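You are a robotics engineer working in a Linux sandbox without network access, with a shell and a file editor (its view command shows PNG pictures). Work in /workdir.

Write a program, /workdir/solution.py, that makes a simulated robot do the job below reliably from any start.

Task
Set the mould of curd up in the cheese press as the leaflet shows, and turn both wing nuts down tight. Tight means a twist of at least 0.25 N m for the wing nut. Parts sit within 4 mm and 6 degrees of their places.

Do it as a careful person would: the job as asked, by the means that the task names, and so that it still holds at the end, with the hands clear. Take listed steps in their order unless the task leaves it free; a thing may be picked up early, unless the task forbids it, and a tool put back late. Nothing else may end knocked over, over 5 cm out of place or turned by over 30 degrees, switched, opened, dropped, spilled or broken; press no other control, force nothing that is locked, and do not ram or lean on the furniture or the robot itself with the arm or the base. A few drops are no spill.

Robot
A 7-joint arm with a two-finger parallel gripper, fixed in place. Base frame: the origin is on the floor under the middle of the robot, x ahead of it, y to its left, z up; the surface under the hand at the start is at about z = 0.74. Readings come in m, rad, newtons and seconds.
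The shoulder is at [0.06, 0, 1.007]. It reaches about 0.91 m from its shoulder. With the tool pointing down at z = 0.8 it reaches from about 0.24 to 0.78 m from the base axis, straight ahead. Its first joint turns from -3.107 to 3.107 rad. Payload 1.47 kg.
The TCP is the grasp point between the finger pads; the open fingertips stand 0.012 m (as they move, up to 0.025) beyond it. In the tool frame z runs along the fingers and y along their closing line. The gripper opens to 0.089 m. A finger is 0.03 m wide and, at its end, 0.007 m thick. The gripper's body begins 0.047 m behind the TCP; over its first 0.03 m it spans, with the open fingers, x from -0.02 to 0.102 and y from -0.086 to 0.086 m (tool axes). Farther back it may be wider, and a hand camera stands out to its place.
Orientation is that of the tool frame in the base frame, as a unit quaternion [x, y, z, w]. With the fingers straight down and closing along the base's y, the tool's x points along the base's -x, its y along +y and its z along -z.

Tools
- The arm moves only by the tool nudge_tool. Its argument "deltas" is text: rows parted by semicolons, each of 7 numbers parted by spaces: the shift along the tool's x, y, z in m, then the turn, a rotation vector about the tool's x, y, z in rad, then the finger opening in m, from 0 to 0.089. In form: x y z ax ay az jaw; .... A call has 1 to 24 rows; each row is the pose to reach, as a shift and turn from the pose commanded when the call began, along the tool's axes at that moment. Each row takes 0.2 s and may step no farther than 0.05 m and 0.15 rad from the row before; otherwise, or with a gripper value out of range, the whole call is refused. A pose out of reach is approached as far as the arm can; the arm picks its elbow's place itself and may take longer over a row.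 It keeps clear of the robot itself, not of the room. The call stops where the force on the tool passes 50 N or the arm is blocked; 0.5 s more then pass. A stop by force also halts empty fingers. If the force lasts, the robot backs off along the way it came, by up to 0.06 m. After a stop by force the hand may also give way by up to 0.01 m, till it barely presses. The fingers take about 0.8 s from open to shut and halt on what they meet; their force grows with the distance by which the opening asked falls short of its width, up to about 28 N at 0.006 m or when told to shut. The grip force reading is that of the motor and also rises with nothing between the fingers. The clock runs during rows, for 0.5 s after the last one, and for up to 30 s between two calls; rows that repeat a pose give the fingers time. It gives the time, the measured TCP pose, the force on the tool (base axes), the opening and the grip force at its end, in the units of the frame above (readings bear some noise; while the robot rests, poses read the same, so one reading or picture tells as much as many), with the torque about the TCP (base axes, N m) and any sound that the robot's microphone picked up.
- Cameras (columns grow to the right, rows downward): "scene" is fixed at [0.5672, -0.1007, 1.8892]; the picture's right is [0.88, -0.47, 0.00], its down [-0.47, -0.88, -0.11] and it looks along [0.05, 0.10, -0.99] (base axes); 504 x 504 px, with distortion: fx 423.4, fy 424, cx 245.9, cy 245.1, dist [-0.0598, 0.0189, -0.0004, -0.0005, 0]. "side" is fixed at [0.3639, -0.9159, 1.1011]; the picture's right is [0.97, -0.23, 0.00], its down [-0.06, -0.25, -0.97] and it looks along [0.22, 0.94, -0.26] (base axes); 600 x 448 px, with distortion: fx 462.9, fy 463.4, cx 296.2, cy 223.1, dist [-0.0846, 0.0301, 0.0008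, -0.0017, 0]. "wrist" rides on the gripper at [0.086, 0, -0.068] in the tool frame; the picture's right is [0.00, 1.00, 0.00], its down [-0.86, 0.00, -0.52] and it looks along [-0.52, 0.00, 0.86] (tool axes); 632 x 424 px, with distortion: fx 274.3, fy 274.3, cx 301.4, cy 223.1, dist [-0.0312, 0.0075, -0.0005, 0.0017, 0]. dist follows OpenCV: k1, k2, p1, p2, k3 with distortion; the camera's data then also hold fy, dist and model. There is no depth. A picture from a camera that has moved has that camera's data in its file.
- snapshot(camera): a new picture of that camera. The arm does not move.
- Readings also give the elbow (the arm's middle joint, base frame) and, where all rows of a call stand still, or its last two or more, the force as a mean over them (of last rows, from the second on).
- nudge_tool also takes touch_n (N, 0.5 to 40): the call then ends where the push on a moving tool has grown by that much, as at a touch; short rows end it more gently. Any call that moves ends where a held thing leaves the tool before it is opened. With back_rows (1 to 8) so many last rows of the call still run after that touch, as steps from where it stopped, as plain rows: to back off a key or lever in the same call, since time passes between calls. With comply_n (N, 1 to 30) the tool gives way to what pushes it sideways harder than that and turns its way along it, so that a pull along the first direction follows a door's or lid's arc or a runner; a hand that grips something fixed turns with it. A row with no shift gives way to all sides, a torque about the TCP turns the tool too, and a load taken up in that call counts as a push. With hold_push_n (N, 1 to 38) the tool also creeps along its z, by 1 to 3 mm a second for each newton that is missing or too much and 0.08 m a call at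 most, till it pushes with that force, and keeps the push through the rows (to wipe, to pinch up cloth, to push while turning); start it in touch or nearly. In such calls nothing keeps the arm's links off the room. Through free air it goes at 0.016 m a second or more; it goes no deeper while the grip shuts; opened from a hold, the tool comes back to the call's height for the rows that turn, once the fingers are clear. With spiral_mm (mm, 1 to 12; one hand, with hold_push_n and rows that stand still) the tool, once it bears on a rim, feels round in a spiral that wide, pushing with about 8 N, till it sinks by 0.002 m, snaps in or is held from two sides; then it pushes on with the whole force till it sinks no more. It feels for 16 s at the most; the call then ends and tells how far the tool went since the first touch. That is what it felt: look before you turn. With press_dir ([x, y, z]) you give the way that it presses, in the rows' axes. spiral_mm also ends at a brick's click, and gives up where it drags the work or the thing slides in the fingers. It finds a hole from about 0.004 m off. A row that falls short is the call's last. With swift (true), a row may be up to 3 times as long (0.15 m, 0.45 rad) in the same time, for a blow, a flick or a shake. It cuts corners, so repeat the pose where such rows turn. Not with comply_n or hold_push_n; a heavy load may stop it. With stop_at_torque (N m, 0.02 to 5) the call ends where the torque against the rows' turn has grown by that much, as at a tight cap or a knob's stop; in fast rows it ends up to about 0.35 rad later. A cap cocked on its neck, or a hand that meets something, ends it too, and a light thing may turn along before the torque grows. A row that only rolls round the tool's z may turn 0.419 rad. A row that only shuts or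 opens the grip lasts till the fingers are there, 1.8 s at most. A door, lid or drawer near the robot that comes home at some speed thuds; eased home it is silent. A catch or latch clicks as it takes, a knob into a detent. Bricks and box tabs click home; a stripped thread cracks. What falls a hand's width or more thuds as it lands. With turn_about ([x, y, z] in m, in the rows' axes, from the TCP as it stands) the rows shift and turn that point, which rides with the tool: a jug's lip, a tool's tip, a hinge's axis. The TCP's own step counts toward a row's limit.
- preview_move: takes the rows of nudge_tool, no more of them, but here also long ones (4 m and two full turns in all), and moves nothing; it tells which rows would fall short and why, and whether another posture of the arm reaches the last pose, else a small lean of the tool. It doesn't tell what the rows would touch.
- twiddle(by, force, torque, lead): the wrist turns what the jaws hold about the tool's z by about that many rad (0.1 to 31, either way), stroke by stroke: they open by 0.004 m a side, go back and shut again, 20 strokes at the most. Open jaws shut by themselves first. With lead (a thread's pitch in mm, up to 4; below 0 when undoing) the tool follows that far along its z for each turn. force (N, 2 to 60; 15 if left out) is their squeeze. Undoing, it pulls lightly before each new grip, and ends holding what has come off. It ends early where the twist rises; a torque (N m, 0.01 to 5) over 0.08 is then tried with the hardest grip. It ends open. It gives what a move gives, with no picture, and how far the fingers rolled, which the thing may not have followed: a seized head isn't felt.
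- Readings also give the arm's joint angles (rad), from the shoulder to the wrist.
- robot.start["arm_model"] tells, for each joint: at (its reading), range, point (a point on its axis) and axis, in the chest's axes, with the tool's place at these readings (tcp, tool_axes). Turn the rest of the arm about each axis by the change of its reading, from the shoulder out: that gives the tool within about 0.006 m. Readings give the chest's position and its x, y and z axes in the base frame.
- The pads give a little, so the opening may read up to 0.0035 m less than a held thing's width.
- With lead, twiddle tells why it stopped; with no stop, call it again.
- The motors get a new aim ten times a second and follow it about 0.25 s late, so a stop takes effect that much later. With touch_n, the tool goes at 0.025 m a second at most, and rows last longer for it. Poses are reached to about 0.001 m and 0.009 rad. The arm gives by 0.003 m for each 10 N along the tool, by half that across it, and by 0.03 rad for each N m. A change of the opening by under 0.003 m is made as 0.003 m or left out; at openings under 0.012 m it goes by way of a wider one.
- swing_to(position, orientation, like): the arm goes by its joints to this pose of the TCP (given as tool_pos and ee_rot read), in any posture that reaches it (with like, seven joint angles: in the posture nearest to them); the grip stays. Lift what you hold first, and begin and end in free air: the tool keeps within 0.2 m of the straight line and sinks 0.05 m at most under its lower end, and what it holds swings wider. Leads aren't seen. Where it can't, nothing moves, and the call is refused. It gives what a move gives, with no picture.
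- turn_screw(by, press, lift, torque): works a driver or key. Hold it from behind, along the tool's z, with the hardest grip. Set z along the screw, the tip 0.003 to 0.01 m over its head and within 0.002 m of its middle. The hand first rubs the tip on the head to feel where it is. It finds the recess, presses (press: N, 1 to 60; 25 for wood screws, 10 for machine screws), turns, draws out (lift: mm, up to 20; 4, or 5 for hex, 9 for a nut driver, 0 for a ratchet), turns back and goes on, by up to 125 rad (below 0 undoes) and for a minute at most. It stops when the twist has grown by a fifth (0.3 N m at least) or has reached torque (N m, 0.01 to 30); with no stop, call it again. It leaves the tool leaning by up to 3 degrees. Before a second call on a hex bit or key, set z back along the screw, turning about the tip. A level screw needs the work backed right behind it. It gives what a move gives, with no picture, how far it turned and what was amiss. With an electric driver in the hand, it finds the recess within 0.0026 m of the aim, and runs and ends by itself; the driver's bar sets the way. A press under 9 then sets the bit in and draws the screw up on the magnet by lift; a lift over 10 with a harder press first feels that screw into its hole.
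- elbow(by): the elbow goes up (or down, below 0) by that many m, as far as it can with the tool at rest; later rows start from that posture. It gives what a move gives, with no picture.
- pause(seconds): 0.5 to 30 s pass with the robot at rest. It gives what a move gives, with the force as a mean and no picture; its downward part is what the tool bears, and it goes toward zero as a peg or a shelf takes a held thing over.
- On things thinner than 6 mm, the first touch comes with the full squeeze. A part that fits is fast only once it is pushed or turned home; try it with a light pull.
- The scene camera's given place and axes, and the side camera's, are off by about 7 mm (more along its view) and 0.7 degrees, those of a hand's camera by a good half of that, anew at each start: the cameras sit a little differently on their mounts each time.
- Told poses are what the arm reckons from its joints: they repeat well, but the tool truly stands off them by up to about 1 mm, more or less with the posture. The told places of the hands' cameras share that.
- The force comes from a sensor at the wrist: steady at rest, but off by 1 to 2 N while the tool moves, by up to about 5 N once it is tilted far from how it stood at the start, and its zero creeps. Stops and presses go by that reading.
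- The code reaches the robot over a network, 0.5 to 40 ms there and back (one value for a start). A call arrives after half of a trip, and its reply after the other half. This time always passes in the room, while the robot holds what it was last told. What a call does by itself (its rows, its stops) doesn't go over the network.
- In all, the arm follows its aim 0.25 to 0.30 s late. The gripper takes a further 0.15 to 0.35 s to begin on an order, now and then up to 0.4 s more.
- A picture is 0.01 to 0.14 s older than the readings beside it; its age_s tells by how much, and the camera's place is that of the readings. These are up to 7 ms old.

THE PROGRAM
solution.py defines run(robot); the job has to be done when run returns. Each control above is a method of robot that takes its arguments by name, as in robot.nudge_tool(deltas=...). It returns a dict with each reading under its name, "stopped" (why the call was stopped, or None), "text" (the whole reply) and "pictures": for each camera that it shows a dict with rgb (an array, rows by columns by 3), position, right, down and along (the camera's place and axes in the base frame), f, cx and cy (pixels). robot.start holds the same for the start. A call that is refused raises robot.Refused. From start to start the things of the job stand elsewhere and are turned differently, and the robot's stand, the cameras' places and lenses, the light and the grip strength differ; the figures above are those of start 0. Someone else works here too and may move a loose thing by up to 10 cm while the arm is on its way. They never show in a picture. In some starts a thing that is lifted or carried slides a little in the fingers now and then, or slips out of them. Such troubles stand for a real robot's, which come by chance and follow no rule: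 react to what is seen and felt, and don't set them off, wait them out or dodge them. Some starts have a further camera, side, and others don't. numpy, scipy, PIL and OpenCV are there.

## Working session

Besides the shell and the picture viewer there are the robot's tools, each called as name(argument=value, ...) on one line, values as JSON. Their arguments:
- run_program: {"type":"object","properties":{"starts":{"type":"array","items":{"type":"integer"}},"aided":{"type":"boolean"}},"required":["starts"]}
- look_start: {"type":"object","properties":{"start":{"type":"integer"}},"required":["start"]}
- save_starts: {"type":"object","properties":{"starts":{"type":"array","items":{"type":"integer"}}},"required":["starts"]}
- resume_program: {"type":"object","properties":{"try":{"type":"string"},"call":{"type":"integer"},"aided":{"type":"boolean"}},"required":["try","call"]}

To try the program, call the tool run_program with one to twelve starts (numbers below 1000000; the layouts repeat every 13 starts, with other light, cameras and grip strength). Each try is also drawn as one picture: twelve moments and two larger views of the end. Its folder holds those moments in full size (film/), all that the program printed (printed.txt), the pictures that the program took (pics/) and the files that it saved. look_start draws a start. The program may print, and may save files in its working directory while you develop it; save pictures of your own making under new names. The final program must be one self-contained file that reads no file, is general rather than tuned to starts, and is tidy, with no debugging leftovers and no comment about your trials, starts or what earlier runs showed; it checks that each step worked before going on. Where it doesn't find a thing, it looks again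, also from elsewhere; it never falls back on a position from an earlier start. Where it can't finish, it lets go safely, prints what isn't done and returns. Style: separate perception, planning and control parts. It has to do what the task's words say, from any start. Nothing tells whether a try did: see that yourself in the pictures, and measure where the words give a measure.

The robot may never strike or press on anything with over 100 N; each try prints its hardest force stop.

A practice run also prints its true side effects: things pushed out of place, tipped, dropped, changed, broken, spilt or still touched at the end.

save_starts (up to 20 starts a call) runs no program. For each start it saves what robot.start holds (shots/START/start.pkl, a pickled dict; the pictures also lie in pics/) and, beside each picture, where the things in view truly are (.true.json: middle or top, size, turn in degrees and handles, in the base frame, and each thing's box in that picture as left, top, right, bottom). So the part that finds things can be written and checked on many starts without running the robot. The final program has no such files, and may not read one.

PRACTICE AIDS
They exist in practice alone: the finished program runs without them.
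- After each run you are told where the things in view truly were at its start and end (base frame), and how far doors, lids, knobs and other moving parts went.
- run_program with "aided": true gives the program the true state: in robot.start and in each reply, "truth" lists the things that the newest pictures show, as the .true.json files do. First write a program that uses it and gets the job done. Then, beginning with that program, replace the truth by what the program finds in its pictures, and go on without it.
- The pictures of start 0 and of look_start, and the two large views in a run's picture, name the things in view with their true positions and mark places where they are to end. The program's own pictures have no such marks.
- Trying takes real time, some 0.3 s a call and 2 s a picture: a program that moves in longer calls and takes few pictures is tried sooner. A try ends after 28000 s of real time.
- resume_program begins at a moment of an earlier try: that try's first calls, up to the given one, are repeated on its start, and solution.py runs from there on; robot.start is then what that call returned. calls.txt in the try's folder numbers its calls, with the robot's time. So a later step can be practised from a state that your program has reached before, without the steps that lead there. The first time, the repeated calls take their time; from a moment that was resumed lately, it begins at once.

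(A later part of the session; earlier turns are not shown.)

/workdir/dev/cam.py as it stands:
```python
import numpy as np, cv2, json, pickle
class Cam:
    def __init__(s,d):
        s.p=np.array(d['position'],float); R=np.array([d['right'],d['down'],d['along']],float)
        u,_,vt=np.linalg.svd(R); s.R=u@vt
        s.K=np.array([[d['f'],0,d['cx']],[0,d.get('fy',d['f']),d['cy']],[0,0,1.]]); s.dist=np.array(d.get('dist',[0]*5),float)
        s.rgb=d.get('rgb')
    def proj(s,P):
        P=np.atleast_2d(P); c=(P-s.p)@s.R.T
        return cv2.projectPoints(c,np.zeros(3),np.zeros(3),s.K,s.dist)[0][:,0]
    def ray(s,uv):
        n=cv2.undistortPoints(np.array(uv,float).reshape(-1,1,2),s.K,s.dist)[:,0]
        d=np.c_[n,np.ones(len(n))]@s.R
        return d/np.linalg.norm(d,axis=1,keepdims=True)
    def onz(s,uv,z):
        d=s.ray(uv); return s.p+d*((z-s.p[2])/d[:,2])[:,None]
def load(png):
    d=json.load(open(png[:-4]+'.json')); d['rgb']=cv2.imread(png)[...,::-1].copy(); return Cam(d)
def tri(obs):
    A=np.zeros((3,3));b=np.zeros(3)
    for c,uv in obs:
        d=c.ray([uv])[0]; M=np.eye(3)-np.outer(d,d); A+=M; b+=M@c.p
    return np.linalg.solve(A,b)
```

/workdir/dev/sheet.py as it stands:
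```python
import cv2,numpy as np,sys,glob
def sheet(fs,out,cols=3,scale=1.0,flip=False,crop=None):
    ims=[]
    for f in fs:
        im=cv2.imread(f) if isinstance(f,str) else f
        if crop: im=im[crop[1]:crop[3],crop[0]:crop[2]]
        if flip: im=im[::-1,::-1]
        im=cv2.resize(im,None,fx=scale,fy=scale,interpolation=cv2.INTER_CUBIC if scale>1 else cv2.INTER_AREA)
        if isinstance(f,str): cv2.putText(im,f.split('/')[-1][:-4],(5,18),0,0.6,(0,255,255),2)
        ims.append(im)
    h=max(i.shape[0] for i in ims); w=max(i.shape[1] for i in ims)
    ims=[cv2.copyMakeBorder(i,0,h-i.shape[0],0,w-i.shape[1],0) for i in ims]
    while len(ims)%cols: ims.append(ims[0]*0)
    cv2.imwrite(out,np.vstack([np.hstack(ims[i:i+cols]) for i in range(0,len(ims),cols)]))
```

View /workdir/view/a.png

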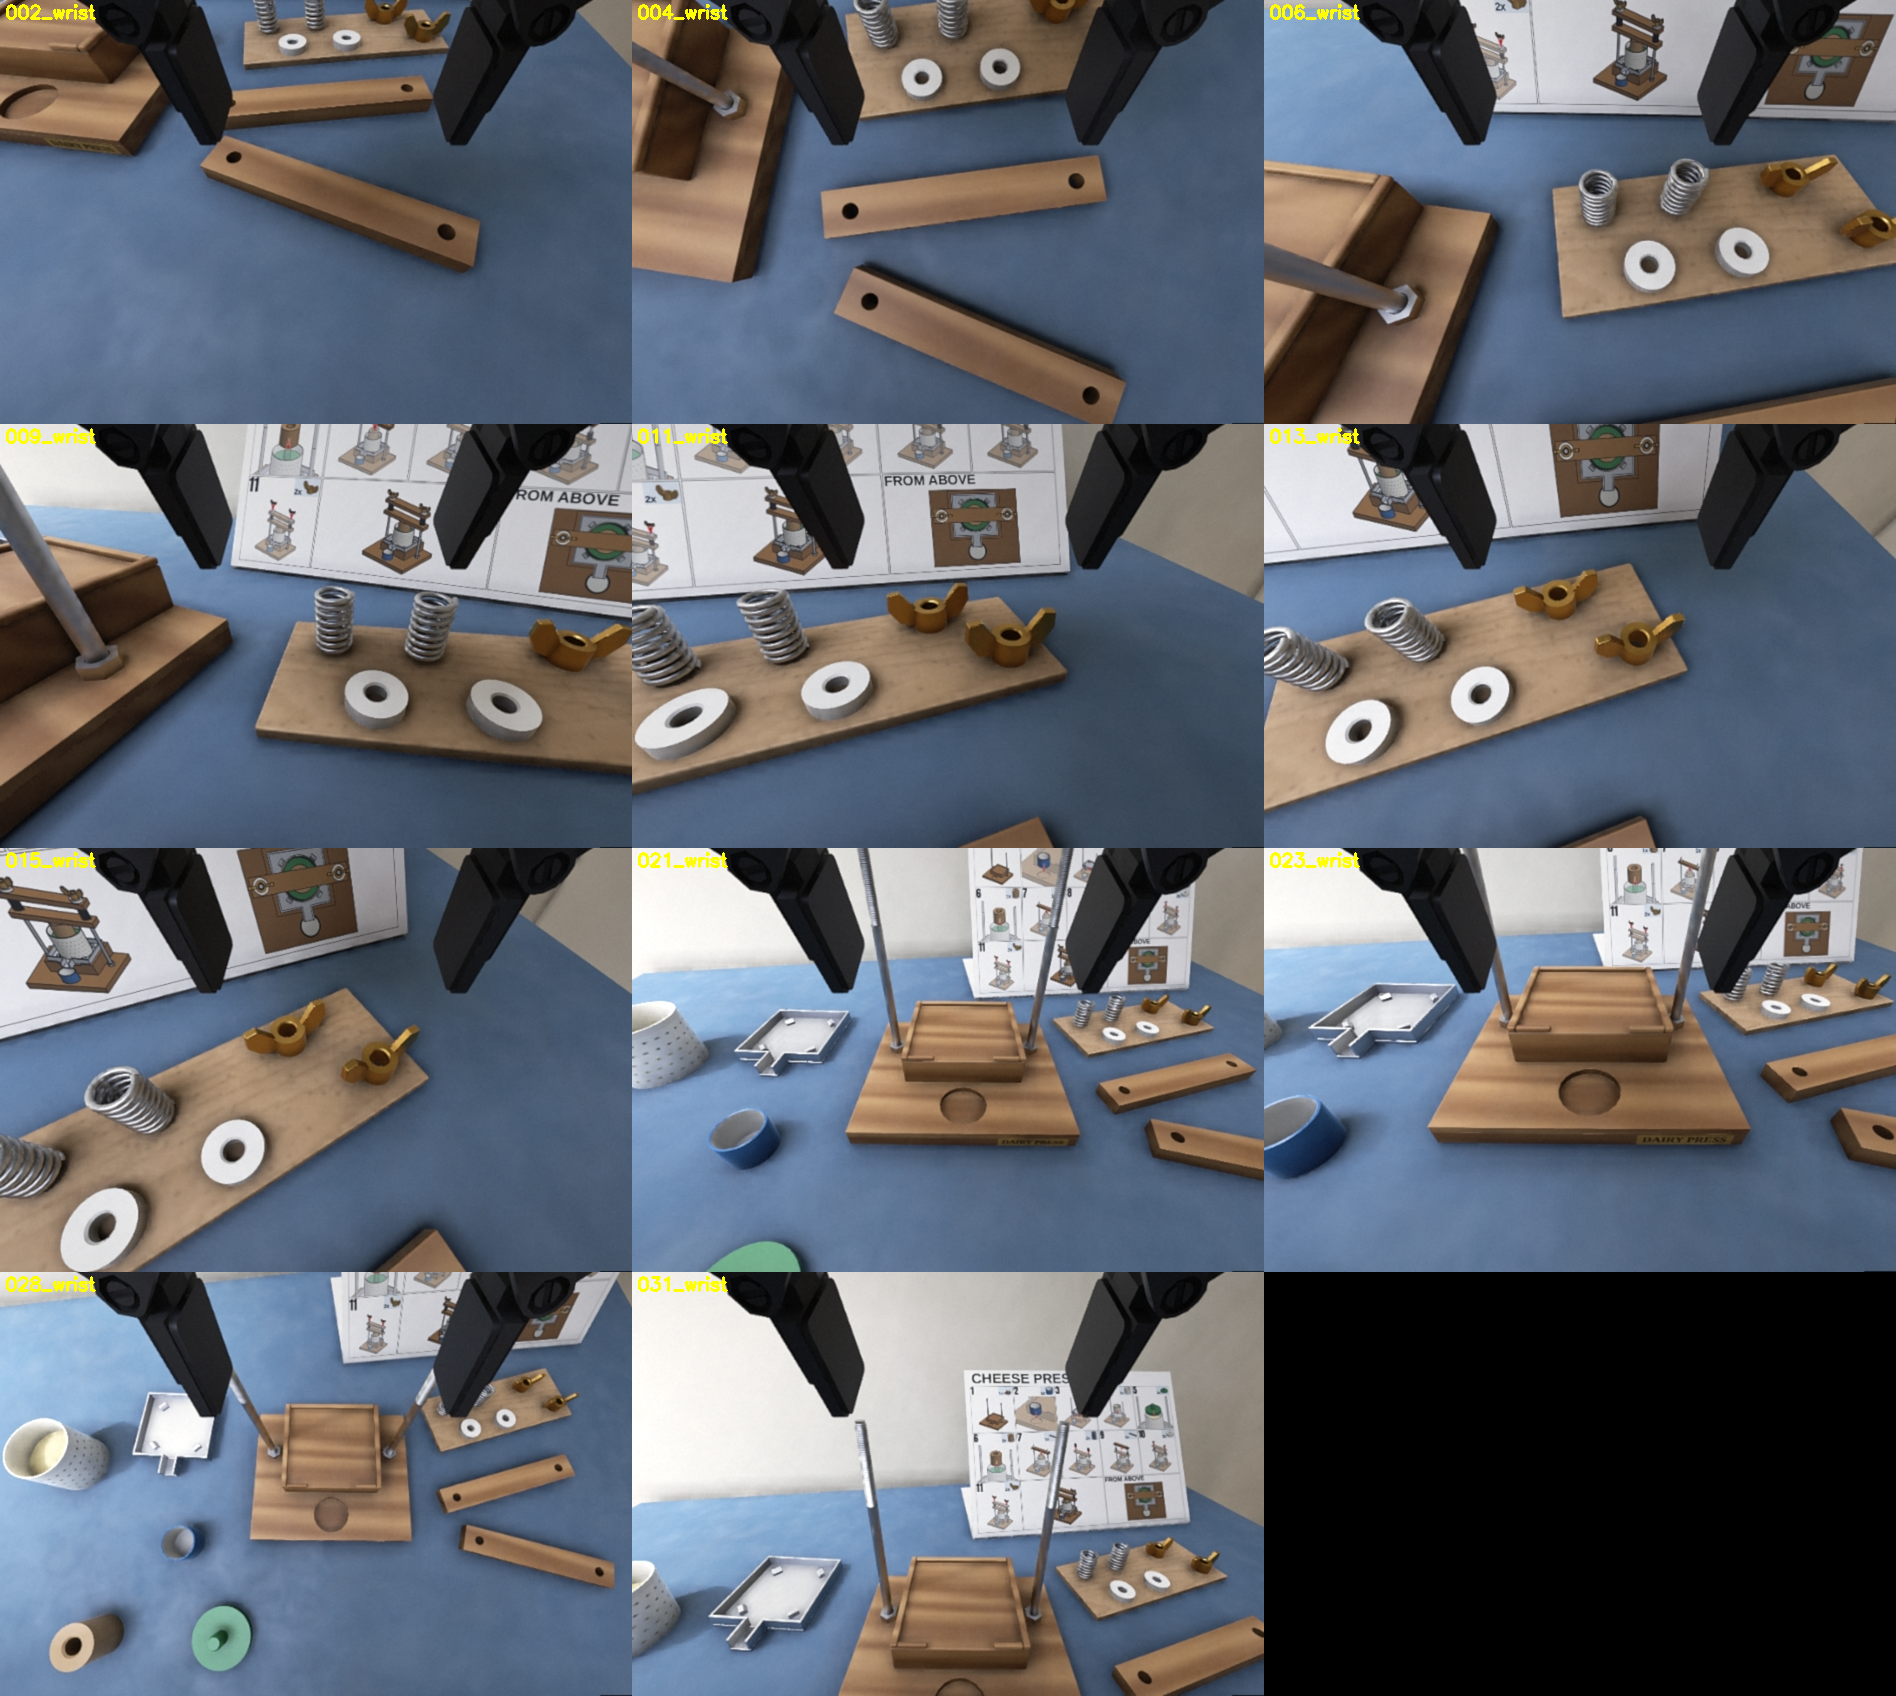

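View /workdir/view/b.png

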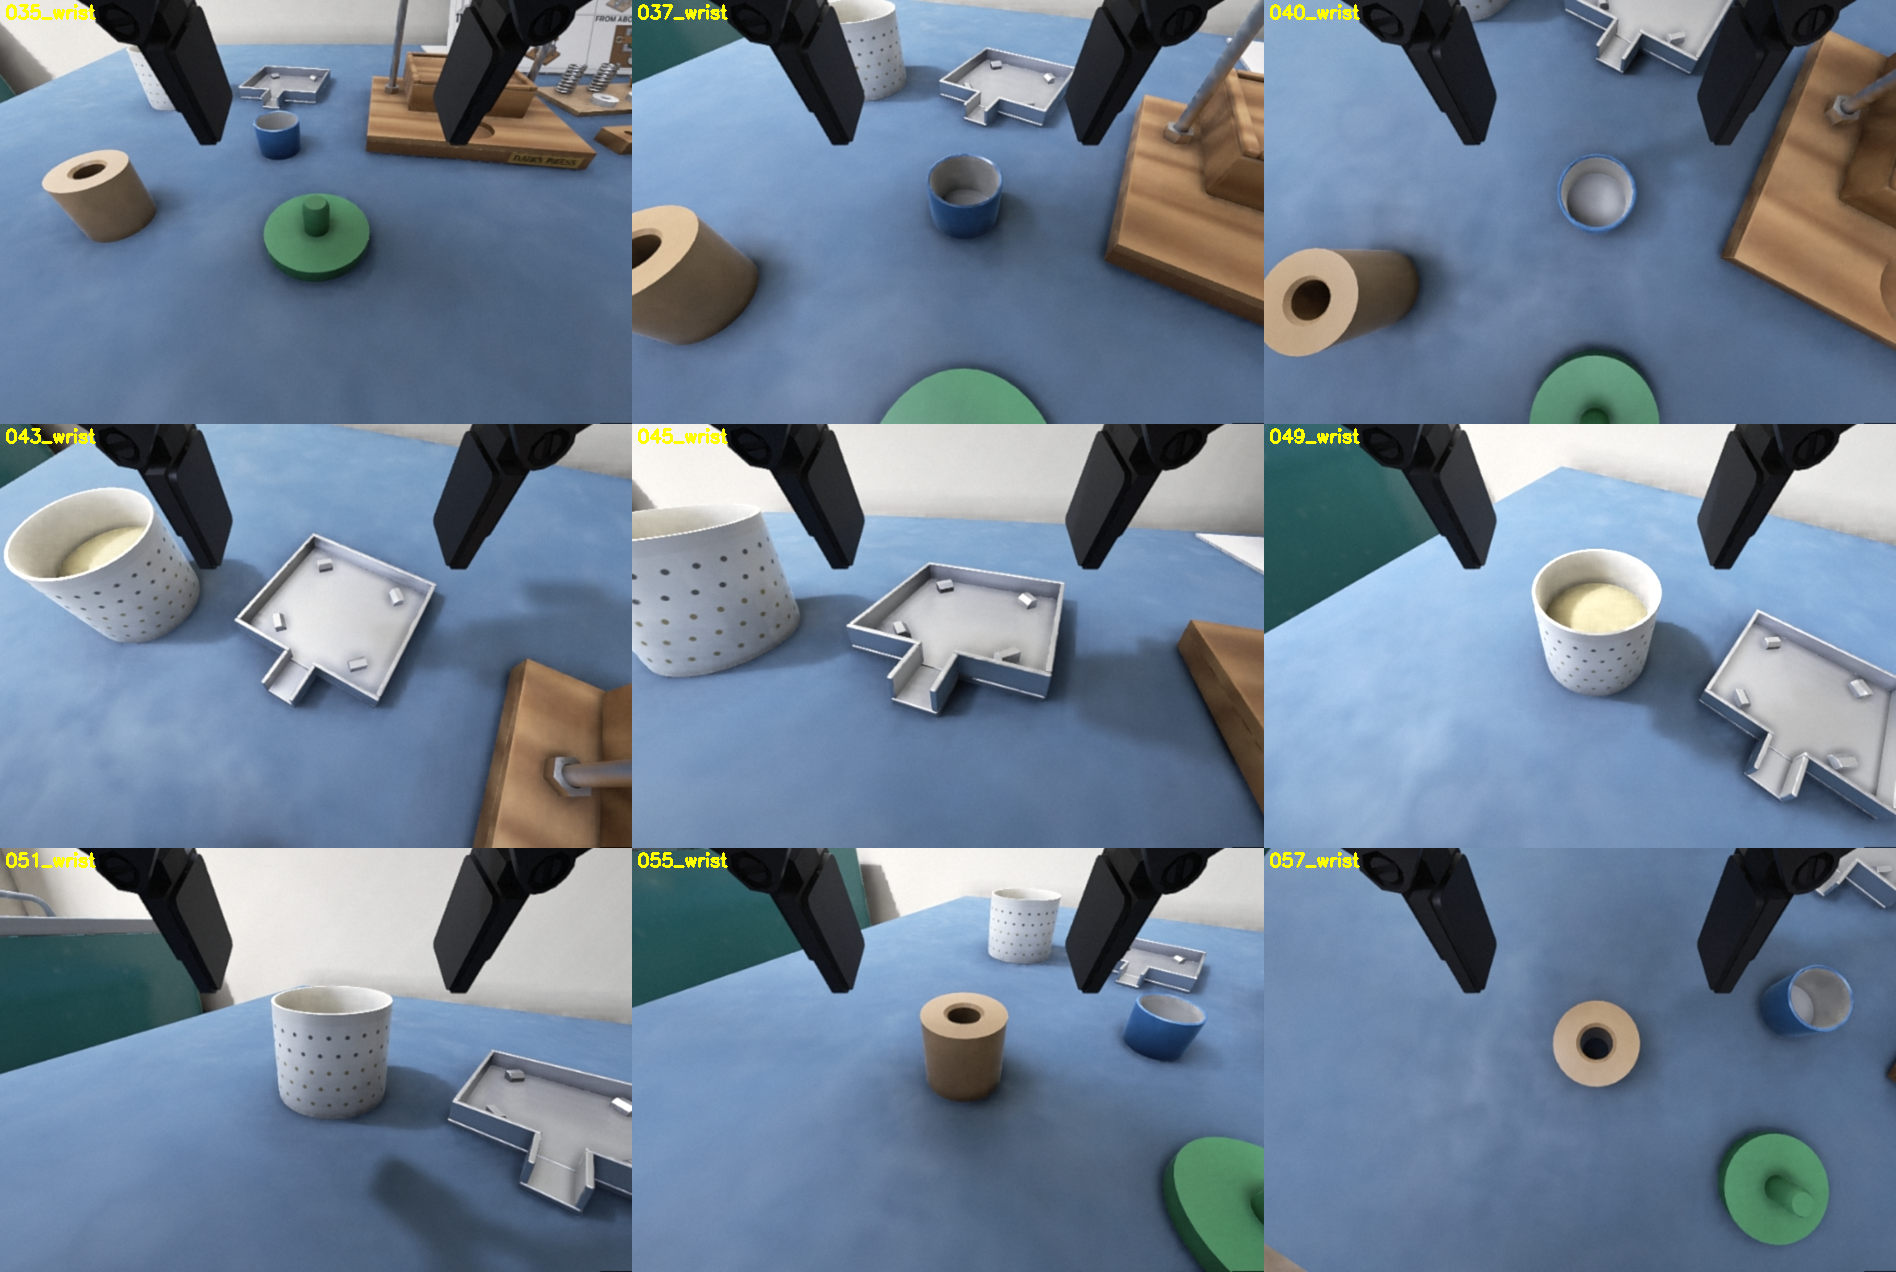

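```bash
cd /workdir/dev; cat > ba.py <<'E'
from cam import *
import glob,sys,itertools
from scipy.optimize import least_squares
from scipy.spatial.transform import Rotation as Rot
def corrected(c,x):
    import copy
    d=copy.copy(c); d.p=c.p+c.R.T@x[:3]; d.R=Rot.from_rotvec(x[3:6]).as_matrix().T@c.R; return d
def matches(cams):
    sift=cv2.SIFT_create(contrastThreshold=0.02,enable_precise_upscale=True); F=[]
    for c in cams:
        g=cv2.cvtColor(c.rgb,cv2.COLOR_RGB2GRAY); k,d=sift.detectAndCompute(g,None)
        F.append((np.array([p.pt for p in k]),d))
    bf=cv2.BFMatcher(); M=[]
    for i,j in itertools.combinations(range(len(cams)),2):
        m=[a for a,b in bf.knnMatch(F[i][1],F[j][1],k=2) if a.distance<0.7*b.distance]
        if not m: continue
        a=F[i][0][[x.queryIdx for x in m]]; b=F[j][0][[x.trainIdx for x in m]]
        M.append((i,j,a,b))
    return M
def res(x,cams,M):
    cs=[corrected(c,x) for c in cams]; r=[]
    for i,j,a,b in M:
        da=cs[i].ray(a); db=cs[j].ray(b); t=cs[j].p-cs[i].p
        n=np.cross(da,db); 
        r.append(274*(n@t)/np.sqrt(np.sum(np.cross(t,da)**2,1)+np.sum(np.cross(t,db)**2,1)))
    return r
if __name__=='__main__':
    fs=sorted(glob.glob(sys.argv[1]+'/pics/*wrist.png')); cams=[load(f) for f in fs]
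    M=matches(cams); r=res(np.zeros(6),cams,M)
    M=[(i,j,a[k],b[k]) for (i,j,a,b),rr in zip(M,r) for k in [(abs(rr)<8)&(np.linalg.norm(a-b,axis=1)>3)] if k.sum()>3]
    print(sum(len(m[2]) for m in M), np.median(abs(np.concatenate(res(np.zeros(6),cams,M)))))
    s=least_squares(lambda x:np.concatenate(res(x,cams,M)),np.zeros(6),loss='cauchy',f_scale=0.5,x_scale=1e-3)
    print(s.x*1000,np.median(abs(s.fun)), np.sqrt(np.diag(np.linalg.inv(s.jac.T@s.jac)))*1000*0.4)
    np.save('x0.npy',s.x)
E
python3 ba.py ../runs/003_start0
```

```text
2381 0.28482488139764284
[ 0.49746463 -0.07979027 -1.41959722  1.56161733  0.22008979  0.25238472] 0.22411461877288744 [0.20637681 0.20659757 0.118908   0.23049876 0.23122963 0.17126032]
```

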